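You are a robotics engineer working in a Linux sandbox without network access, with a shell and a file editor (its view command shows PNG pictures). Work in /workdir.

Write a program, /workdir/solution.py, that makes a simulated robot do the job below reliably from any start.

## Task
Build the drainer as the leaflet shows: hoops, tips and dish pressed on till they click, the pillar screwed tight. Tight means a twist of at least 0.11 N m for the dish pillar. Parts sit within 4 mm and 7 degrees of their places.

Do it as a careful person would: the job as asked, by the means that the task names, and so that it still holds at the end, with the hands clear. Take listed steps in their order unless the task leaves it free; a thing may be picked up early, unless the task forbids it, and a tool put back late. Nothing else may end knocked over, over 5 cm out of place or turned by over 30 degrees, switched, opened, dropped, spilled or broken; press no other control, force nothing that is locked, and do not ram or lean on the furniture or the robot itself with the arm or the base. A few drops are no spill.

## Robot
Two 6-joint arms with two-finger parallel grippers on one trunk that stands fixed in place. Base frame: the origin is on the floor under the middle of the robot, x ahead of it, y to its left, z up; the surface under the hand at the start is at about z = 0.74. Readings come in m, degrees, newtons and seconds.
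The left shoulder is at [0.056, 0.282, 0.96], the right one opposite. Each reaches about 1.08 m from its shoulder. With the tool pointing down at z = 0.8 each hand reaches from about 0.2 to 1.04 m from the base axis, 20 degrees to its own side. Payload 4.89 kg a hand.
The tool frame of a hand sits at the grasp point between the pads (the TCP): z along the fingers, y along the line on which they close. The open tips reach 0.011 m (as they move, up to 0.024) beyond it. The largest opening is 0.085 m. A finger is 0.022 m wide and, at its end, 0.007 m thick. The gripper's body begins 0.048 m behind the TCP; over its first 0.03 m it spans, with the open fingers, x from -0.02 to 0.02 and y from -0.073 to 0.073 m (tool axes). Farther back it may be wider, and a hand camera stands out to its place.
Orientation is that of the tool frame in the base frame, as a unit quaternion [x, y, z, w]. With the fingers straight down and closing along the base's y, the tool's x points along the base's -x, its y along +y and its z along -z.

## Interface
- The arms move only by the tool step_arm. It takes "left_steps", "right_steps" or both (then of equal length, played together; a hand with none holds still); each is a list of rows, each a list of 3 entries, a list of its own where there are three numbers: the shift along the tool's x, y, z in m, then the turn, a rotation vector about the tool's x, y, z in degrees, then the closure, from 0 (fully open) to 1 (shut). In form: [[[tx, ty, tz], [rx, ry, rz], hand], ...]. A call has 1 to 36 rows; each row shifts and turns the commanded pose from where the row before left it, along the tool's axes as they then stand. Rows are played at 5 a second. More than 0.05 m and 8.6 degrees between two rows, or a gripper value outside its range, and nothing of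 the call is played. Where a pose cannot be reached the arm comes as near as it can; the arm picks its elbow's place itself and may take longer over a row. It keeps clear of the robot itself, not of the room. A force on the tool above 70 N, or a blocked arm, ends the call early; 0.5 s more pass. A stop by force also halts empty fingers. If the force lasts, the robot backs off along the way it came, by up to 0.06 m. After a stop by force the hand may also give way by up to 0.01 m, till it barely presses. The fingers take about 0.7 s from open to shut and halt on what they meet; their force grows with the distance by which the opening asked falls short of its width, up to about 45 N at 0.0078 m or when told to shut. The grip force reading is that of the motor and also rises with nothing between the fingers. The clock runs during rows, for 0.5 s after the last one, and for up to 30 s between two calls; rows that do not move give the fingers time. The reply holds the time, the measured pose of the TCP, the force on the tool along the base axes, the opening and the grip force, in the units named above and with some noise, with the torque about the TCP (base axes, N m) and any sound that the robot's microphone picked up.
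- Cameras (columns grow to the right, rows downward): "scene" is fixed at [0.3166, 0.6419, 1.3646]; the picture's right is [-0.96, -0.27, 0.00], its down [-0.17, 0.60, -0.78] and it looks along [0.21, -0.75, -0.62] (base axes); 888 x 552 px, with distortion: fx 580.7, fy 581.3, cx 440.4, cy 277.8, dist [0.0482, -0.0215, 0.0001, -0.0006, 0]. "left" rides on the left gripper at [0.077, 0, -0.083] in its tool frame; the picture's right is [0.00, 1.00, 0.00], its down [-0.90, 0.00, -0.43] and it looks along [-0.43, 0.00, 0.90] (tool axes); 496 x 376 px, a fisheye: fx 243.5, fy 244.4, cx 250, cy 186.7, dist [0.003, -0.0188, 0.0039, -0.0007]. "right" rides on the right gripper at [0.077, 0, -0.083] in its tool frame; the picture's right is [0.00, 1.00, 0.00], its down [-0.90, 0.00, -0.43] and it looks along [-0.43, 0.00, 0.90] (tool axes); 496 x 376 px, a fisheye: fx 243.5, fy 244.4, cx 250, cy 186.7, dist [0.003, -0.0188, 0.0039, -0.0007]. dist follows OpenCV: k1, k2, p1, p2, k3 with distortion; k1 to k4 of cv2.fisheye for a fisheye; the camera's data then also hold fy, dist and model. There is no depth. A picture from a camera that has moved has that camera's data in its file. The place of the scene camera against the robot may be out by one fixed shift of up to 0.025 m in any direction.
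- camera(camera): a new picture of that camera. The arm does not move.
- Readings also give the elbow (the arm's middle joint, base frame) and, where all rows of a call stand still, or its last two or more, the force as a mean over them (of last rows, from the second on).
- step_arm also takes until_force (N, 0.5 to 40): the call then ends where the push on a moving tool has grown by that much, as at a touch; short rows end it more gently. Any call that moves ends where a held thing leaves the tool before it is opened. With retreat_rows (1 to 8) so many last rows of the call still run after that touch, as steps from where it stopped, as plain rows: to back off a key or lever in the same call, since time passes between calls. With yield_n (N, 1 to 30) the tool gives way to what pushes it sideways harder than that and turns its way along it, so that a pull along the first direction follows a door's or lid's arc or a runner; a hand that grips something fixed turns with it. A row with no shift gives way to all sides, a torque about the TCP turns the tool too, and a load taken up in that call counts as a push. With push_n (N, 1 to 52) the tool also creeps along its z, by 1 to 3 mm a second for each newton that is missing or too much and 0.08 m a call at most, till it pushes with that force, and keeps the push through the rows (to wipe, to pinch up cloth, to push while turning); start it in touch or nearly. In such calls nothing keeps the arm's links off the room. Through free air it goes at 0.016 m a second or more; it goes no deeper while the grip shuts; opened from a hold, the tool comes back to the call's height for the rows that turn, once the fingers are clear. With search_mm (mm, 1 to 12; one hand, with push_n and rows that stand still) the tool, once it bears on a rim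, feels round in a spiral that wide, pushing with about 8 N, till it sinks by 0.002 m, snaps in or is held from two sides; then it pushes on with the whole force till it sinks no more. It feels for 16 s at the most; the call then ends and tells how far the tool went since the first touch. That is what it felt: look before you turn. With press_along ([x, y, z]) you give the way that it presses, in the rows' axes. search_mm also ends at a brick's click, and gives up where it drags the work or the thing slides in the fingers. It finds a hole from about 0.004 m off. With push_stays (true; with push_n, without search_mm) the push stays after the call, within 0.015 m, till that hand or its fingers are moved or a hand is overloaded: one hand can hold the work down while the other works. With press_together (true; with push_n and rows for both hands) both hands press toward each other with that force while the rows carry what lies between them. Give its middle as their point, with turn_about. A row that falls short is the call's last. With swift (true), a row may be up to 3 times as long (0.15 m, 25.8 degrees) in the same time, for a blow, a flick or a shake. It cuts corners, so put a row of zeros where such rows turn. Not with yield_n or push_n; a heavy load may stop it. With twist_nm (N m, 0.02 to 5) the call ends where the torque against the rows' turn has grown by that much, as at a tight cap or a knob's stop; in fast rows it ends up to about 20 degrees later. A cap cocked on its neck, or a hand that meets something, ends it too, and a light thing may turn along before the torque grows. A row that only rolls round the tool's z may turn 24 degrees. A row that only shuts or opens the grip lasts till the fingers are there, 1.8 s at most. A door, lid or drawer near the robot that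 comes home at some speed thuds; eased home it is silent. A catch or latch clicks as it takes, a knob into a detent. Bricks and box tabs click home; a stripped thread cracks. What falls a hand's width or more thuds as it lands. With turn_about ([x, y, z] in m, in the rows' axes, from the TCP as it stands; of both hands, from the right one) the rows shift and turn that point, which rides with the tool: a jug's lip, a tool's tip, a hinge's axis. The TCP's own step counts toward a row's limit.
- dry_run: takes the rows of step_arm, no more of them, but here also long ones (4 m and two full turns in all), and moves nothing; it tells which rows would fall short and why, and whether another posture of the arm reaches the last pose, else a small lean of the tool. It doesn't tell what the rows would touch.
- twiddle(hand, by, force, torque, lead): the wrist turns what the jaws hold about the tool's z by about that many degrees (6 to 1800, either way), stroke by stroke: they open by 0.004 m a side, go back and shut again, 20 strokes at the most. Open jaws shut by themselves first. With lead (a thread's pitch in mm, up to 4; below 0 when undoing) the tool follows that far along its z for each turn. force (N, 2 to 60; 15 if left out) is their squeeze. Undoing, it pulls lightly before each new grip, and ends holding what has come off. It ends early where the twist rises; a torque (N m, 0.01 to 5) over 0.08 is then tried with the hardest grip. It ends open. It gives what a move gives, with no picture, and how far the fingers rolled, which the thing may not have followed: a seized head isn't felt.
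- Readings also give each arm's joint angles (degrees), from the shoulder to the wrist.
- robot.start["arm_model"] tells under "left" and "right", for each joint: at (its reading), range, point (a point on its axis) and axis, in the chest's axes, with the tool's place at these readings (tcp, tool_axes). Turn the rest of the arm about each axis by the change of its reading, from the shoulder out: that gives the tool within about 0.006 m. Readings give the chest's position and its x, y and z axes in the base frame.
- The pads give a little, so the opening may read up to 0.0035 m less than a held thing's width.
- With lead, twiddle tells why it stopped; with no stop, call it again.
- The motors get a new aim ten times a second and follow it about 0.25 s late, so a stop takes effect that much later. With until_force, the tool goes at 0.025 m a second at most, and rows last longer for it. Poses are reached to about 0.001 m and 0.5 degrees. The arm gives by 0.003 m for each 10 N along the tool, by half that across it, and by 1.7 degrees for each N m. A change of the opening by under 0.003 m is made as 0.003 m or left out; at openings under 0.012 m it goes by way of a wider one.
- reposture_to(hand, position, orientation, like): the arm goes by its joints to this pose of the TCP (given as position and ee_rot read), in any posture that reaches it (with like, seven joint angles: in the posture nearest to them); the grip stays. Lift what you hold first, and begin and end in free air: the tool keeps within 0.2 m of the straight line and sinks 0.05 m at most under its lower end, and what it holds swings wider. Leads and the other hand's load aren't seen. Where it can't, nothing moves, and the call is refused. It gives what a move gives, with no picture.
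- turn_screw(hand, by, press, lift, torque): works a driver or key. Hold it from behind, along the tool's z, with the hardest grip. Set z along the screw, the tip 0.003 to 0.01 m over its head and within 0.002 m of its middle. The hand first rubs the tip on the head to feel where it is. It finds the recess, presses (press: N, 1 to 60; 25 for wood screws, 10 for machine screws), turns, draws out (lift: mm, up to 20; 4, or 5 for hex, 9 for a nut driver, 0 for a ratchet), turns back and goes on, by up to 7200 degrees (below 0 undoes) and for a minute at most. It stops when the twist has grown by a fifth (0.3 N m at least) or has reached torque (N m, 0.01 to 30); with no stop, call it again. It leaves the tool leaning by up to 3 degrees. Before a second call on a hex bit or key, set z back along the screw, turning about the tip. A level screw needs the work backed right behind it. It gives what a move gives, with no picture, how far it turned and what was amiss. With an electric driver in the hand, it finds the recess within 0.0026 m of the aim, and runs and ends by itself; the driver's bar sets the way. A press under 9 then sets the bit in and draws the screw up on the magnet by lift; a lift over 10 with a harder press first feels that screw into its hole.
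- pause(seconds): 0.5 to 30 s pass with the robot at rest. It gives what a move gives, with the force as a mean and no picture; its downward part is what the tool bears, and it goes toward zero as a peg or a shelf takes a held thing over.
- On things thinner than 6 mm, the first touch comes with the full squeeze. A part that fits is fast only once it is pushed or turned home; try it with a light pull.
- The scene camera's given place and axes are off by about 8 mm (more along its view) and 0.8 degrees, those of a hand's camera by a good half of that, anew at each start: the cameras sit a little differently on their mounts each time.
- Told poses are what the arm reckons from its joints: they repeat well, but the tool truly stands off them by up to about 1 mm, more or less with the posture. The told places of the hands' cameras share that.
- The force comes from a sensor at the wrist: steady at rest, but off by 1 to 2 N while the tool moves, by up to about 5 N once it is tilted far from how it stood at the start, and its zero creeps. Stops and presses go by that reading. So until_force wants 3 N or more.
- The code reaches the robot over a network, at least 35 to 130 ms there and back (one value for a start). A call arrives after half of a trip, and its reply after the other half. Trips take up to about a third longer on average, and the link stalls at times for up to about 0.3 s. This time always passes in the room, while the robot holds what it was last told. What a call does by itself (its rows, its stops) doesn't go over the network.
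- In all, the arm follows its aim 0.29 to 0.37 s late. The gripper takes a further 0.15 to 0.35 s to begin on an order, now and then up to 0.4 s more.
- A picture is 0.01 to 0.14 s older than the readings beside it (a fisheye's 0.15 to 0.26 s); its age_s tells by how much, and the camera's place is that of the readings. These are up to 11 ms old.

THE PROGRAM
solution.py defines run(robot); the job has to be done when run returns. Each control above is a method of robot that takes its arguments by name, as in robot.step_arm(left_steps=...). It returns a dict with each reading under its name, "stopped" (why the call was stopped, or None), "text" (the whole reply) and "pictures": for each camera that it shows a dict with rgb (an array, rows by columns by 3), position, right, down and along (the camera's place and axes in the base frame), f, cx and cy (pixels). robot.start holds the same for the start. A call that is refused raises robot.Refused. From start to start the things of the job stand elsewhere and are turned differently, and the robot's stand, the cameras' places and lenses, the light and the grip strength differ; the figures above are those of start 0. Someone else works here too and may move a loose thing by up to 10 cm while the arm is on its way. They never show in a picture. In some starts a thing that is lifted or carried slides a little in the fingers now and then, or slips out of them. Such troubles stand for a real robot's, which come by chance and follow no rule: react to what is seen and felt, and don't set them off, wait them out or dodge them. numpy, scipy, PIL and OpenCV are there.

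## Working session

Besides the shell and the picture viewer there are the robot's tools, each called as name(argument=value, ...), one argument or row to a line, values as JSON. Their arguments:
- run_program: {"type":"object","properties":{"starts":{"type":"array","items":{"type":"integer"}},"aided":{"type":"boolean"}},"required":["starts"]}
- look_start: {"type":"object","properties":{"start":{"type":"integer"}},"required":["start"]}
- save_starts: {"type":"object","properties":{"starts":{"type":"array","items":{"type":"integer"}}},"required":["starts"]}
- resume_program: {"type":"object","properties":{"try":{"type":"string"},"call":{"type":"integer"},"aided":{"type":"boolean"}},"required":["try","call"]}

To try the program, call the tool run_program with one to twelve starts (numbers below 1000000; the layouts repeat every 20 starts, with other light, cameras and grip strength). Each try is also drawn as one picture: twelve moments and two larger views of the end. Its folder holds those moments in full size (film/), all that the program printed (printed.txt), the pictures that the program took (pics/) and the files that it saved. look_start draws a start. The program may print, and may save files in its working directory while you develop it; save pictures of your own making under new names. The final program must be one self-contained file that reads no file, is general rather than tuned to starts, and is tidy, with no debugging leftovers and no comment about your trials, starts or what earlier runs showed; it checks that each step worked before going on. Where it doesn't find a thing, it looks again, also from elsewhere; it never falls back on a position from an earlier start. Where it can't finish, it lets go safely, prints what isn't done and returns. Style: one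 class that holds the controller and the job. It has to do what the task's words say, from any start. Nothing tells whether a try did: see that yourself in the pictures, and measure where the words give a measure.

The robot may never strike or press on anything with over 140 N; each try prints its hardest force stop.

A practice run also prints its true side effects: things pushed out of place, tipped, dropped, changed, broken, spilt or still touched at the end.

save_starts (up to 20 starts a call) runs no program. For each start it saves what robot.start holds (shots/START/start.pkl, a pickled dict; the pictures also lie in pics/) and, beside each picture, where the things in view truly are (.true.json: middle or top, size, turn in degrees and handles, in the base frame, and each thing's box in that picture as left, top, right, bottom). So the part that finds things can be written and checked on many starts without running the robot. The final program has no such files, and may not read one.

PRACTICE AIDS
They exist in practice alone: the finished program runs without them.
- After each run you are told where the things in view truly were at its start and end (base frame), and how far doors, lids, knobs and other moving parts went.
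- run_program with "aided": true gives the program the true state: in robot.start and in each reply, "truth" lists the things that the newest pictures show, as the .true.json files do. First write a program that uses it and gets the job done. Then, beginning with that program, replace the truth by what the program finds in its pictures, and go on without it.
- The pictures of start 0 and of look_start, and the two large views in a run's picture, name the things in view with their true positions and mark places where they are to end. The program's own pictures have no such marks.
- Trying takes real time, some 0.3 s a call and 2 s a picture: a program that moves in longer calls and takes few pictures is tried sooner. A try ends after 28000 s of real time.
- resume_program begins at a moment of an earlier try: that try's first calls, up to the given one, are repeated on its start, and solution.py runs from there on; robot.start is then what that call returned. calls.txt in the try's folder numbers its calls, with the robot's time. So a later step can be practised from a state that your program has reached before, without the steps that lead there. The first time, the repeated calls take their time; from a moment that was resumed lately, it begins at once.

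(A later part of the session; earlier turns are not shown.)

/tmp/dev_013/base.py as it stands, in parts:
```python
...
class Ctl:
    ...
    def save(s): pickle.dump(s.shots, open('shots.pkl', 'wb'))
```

View /tmp/final_sheet0.png

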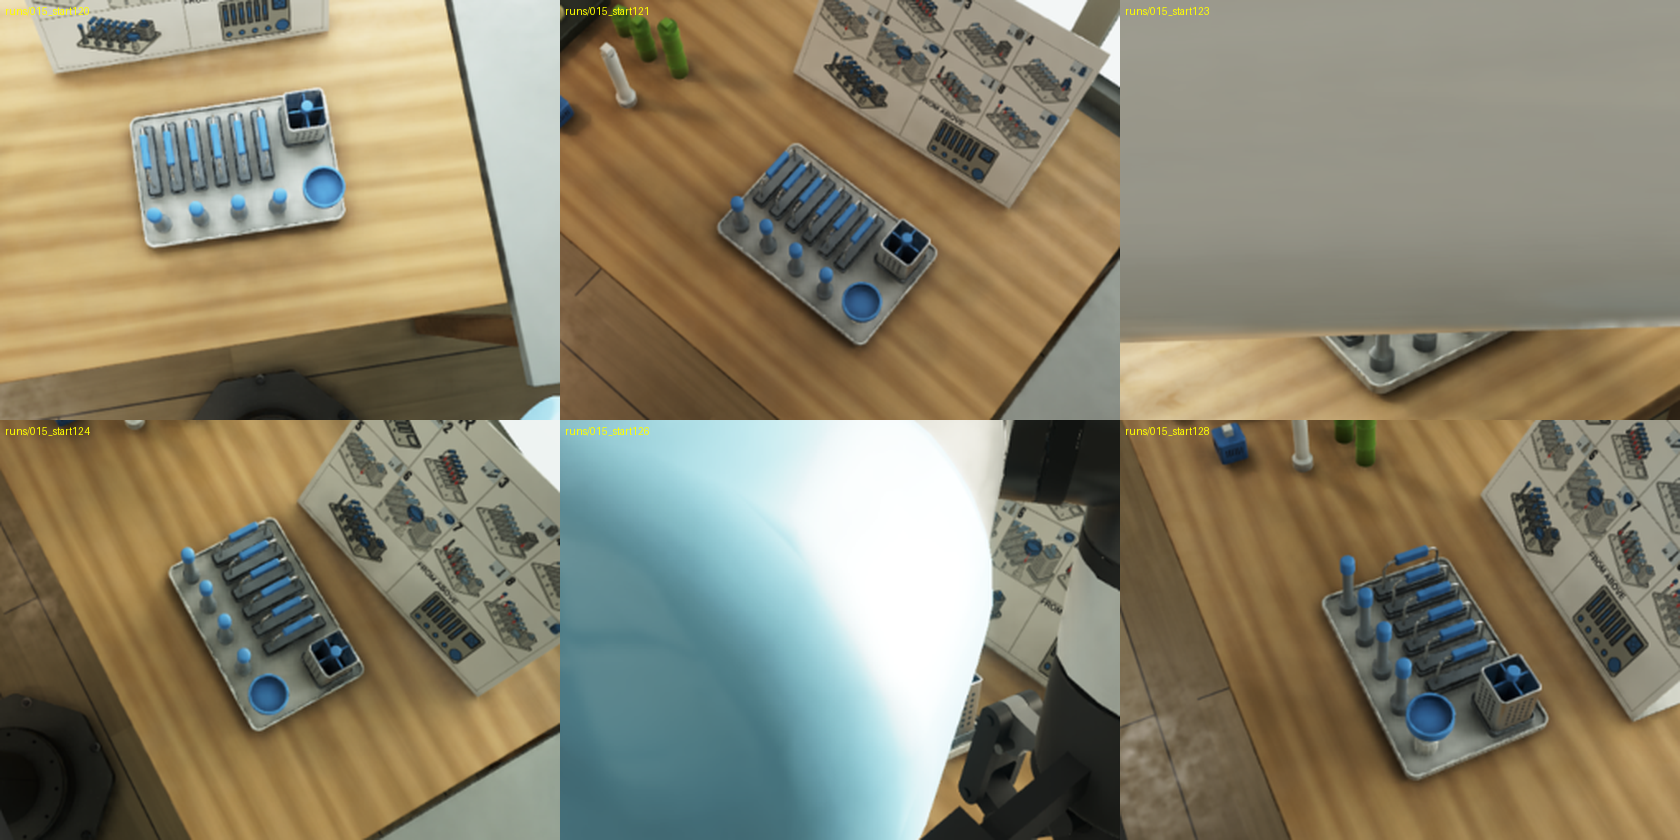

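View /tmp/final_sheet1.png

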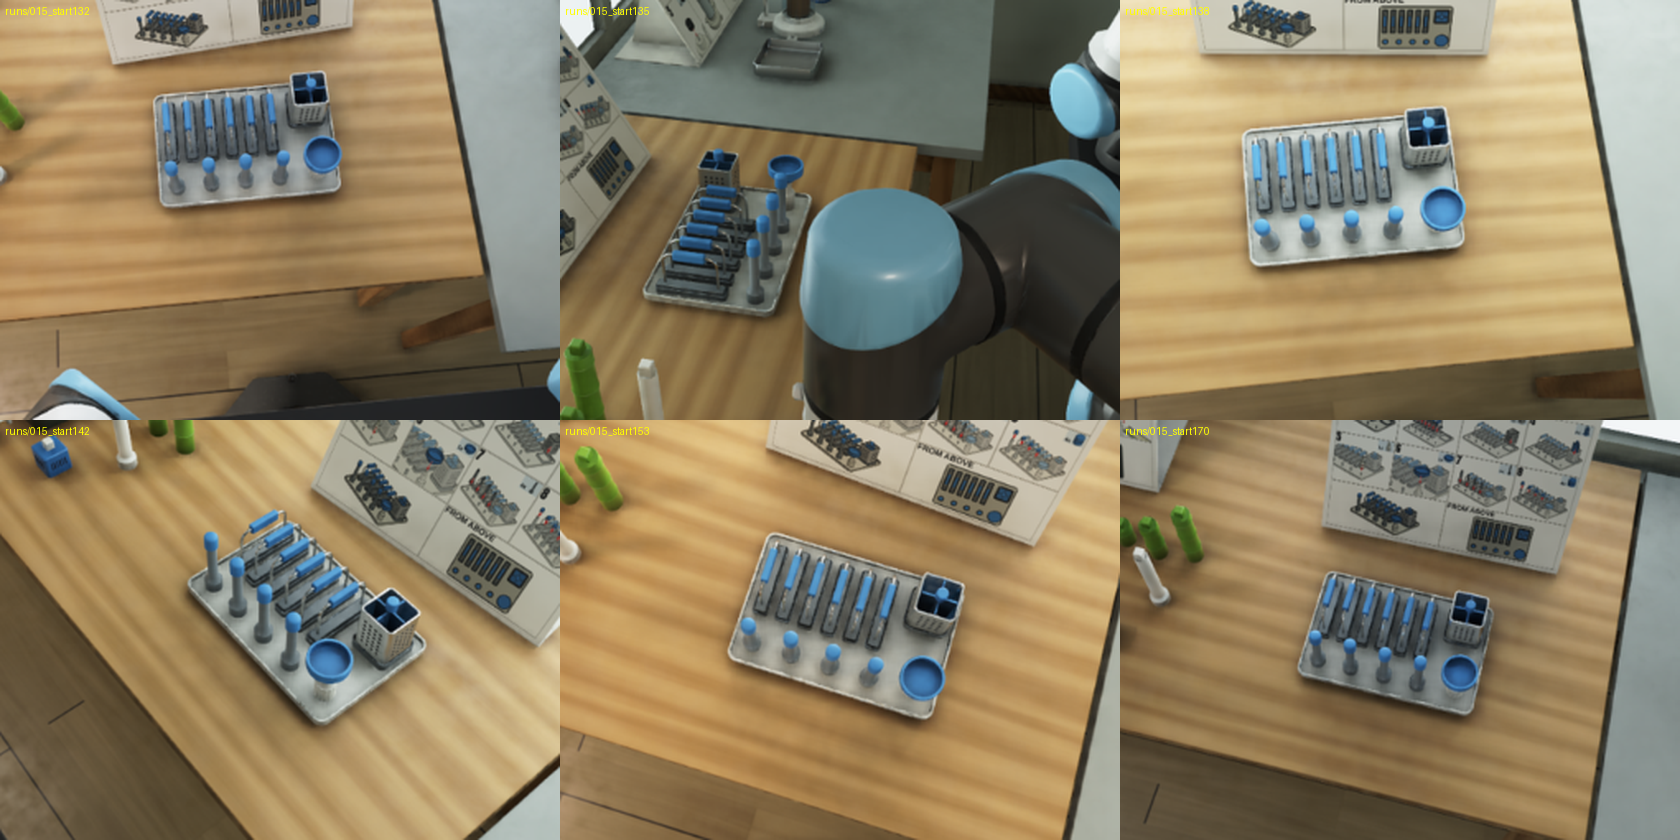

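View /workdir/runs/015_start123/film.png

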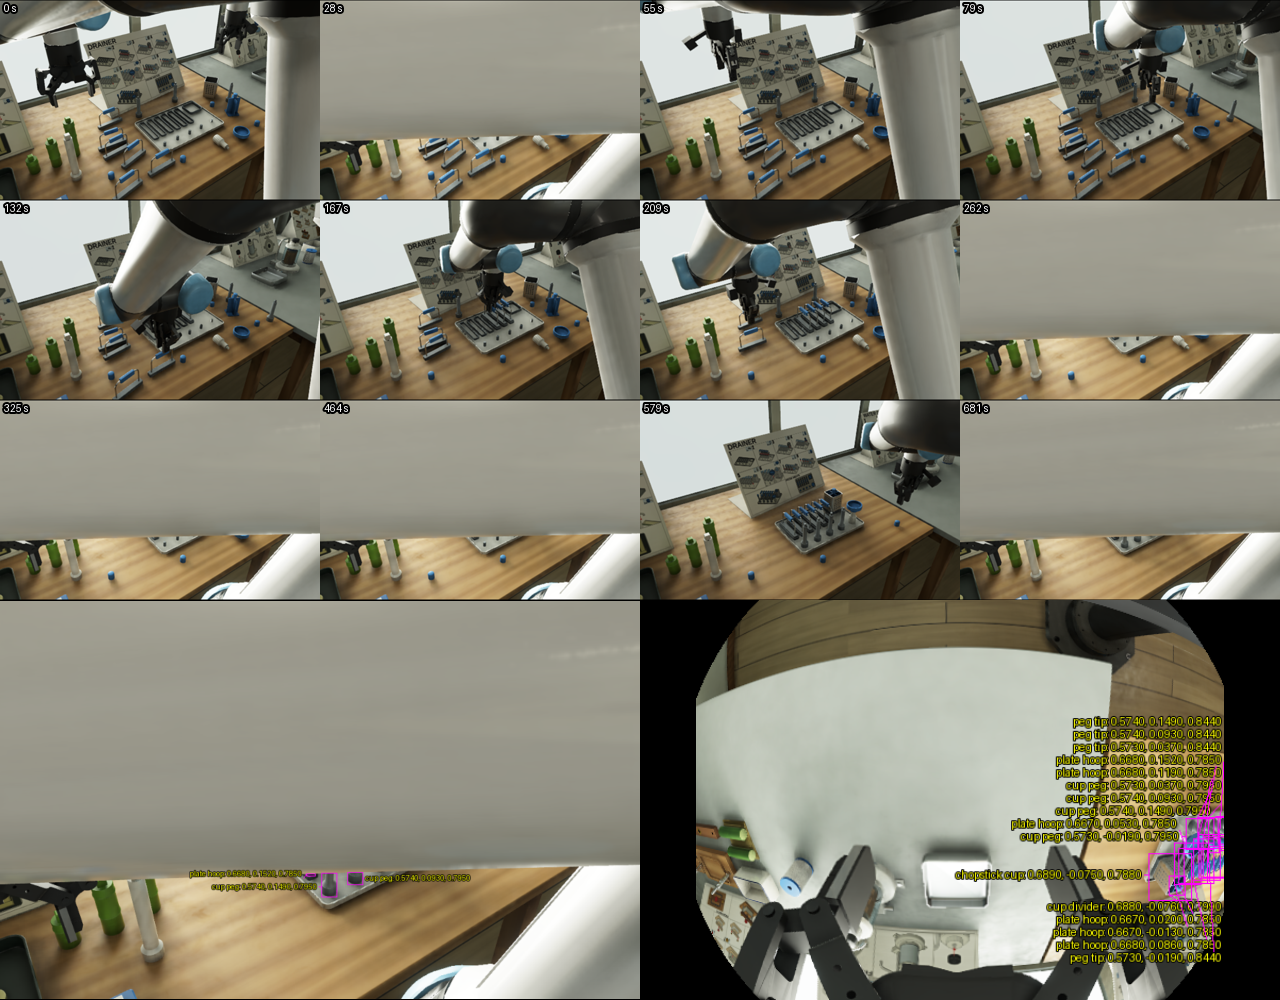

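View /workdir/runs/015_start126/film.png

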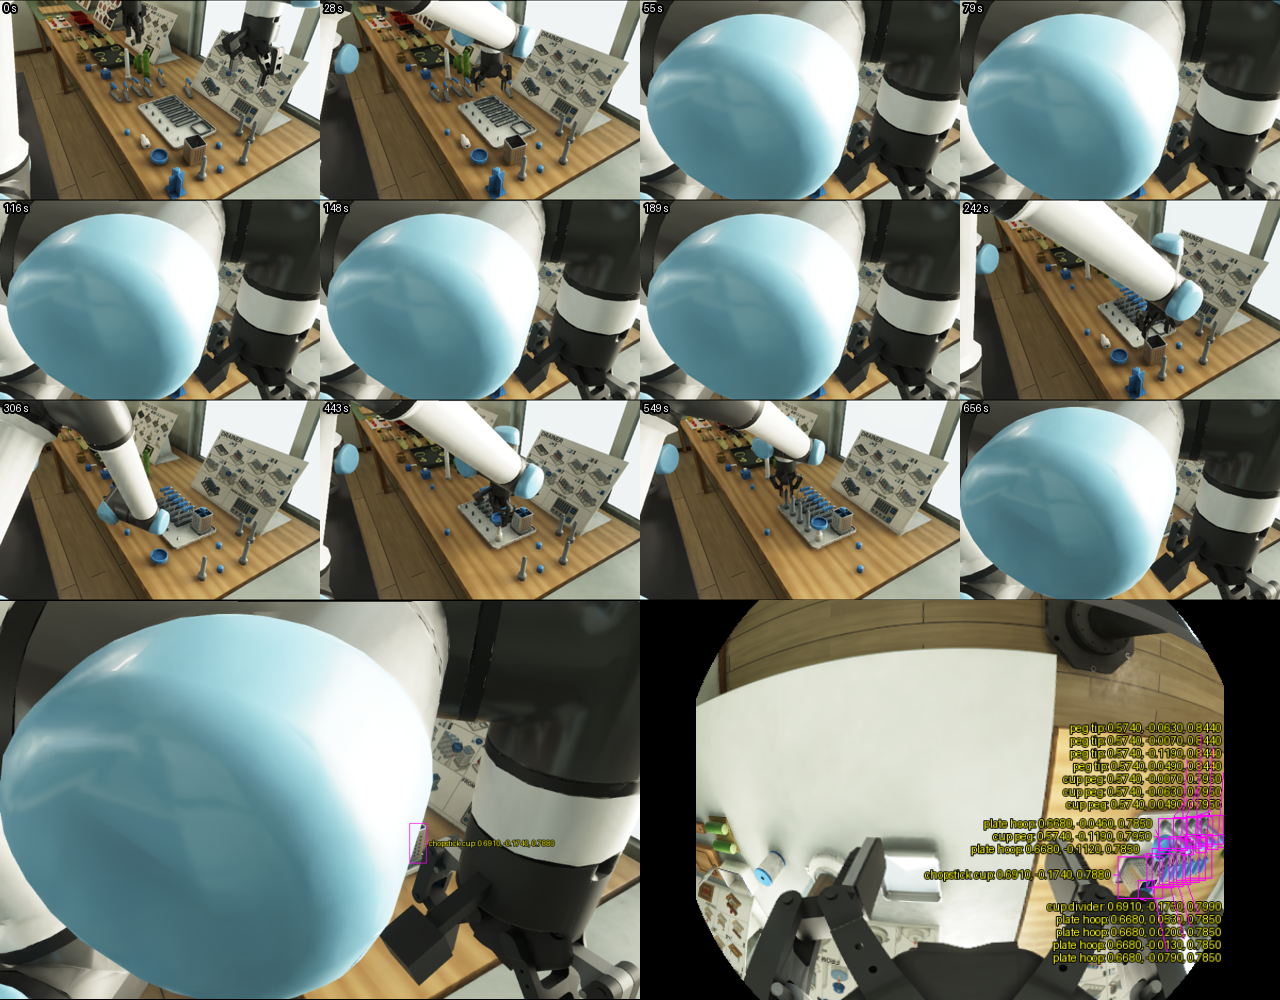

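```bash
cd /workdir && for s in 123 126; do echo == $s; ls runs/015_start$s/pics | grep png | tail -8; tail -12 runs/015_start$s/calls.txt | cut -c1-200; done
```

```text
== 123
348_left.png
352_left.png
354_left.png
360_left.png
364_right.png
368_right.png
370_right.png
382_right.png
330 662.2 s step_arm
331 664.2 s step_arm
332 665.5 s step_arm
333 666.9 s step_arm
334 668.2 s step_arm
335 669.5 s step_arm
336 670.9 s step_arm
337 673.3 s step_arm
338 674.6 s step_arm
339 675.9 s step_arm
340 676.0 s camera
341 680.8 s step_arm
== 126
343_right.png
347_right.png
350_right.png
362_right.png
365_left.png
369_left.png
372_left.png
378_left.png
325 638.2 s step_arm
326 639.7 s step_arm
327 639.7 s camera
328 644.3 s step_arm
329 644.4 s camera
330 645.8 s step_arm
331 647.6 s step_arm
332 649.4 s step_arm
333 650.7 s step_arm
334 652.0 s step_arm
335 652.2 s camera
336 656.0 s step_arm
```

```bash
cd /workdir && python3 -c "
from PIL import Image
a=Image.open('runs/015_start123/pics/382_right.png').convert('RGB').resize((744,564),Image.LANCZOS)
b=Image.open('runs/015_start126/pics/378_left.png').convert('RGB').resize((744,564),Image.LANCZOS)
s=Image.new('RGB',(1488,564)); s.paste(a,(0,0)); s.paste(b,(744,0)); s.save('/tmp/final_pair.png')"
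```

```text
(no output)
```

View /tmp/final_pair.png

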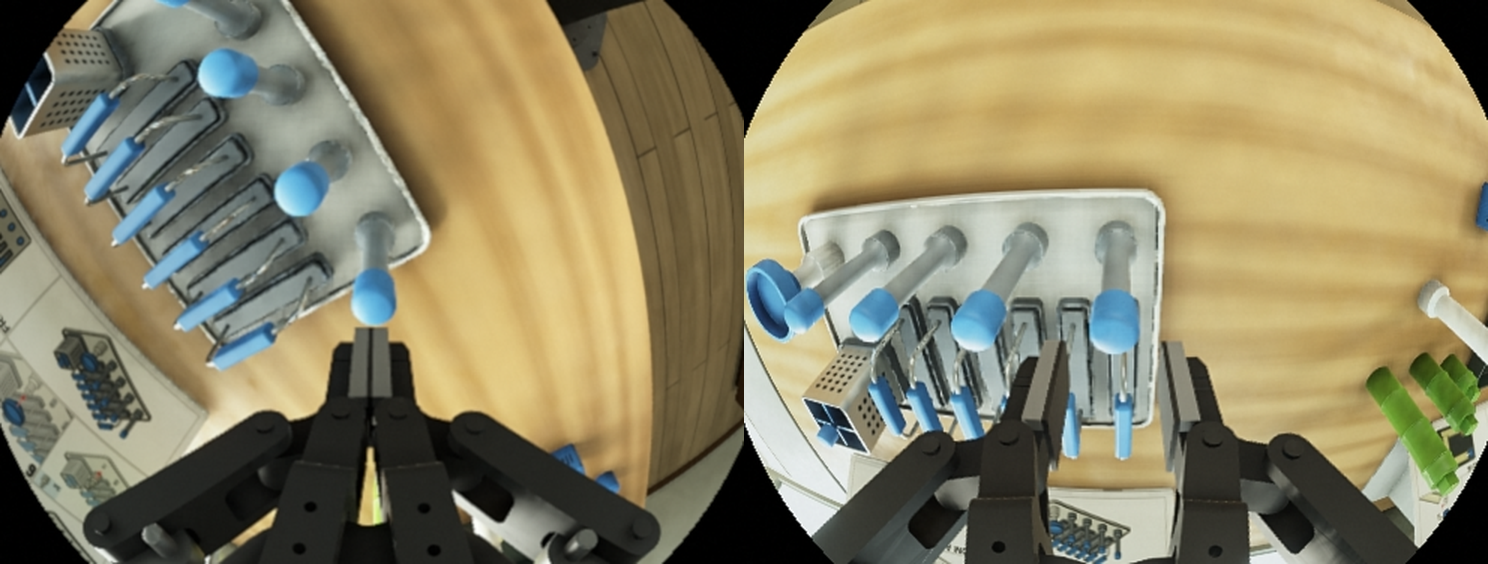

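```bash
cd /workdir && python3 -c "
from PIL import Image
s=Image.new('RGB',(1488,1128))
for i,n in enumerate(['360_left','364_right','368_right','370_right']):
    s.paste(Image.open(f'runs/015_start123/pics/{n}.png').convert('RGB').resize((744,564),Image.LANCZOS),((i%2)*744,(i//2)*564))
s.save('/tmp/final_123.png')"
```

```text
(no output)
```

View /tmp/final_123.png

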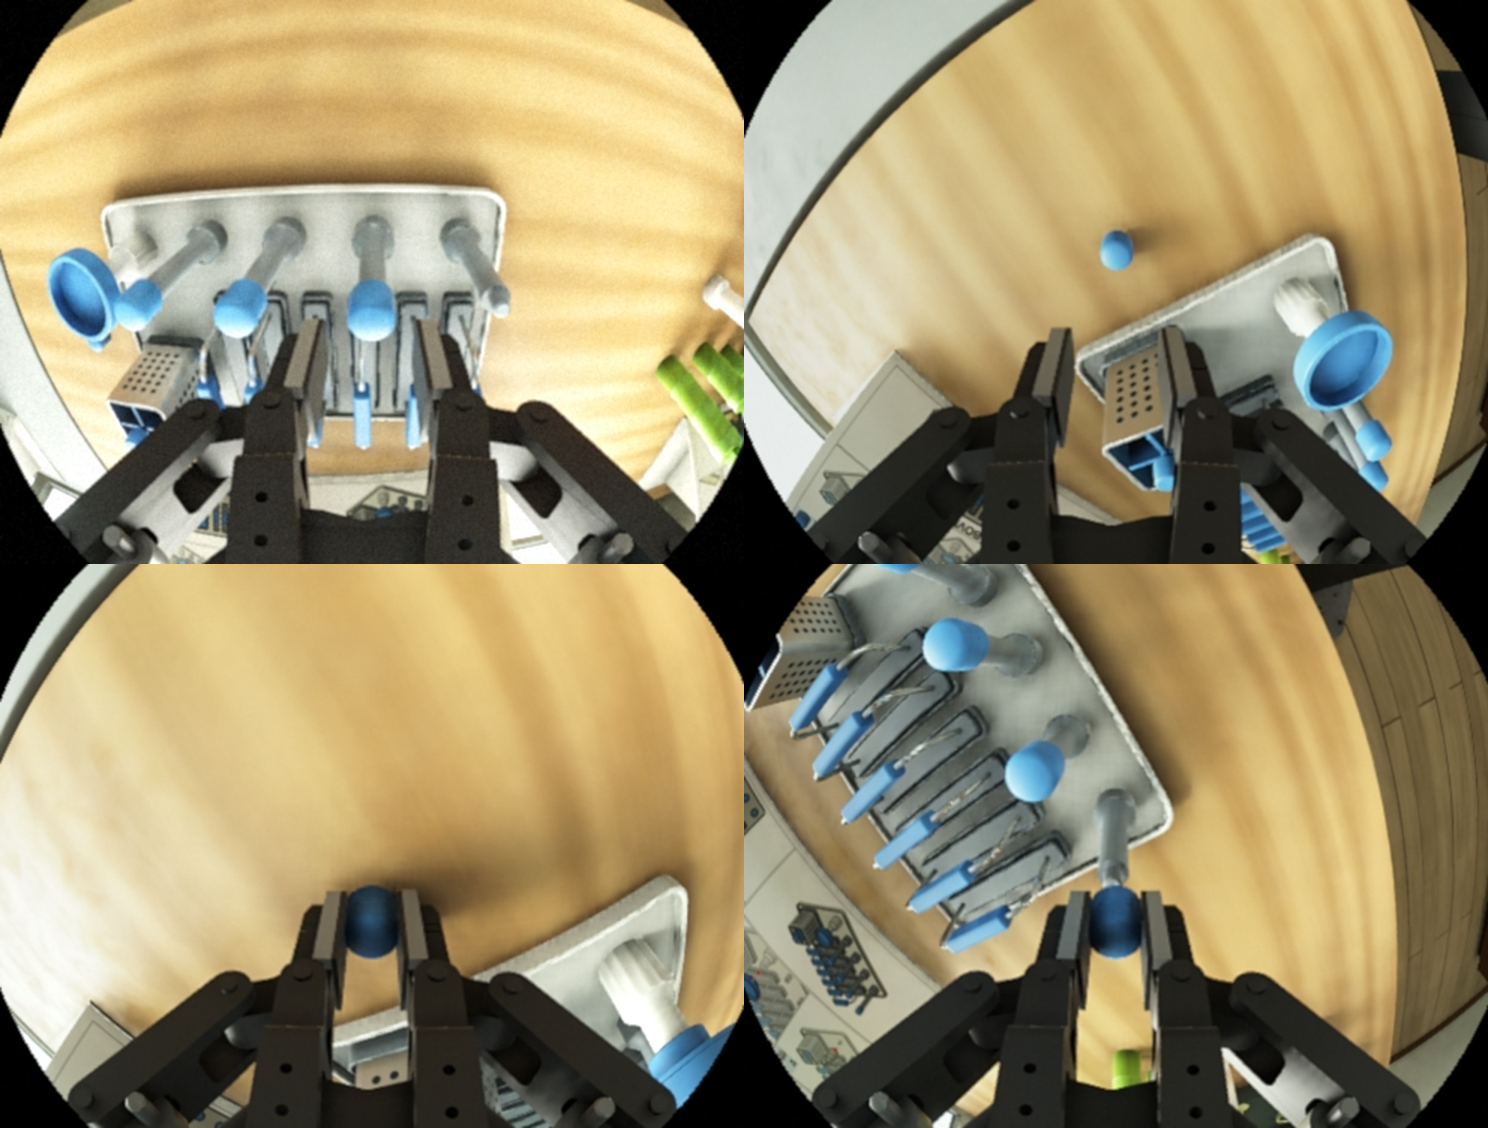

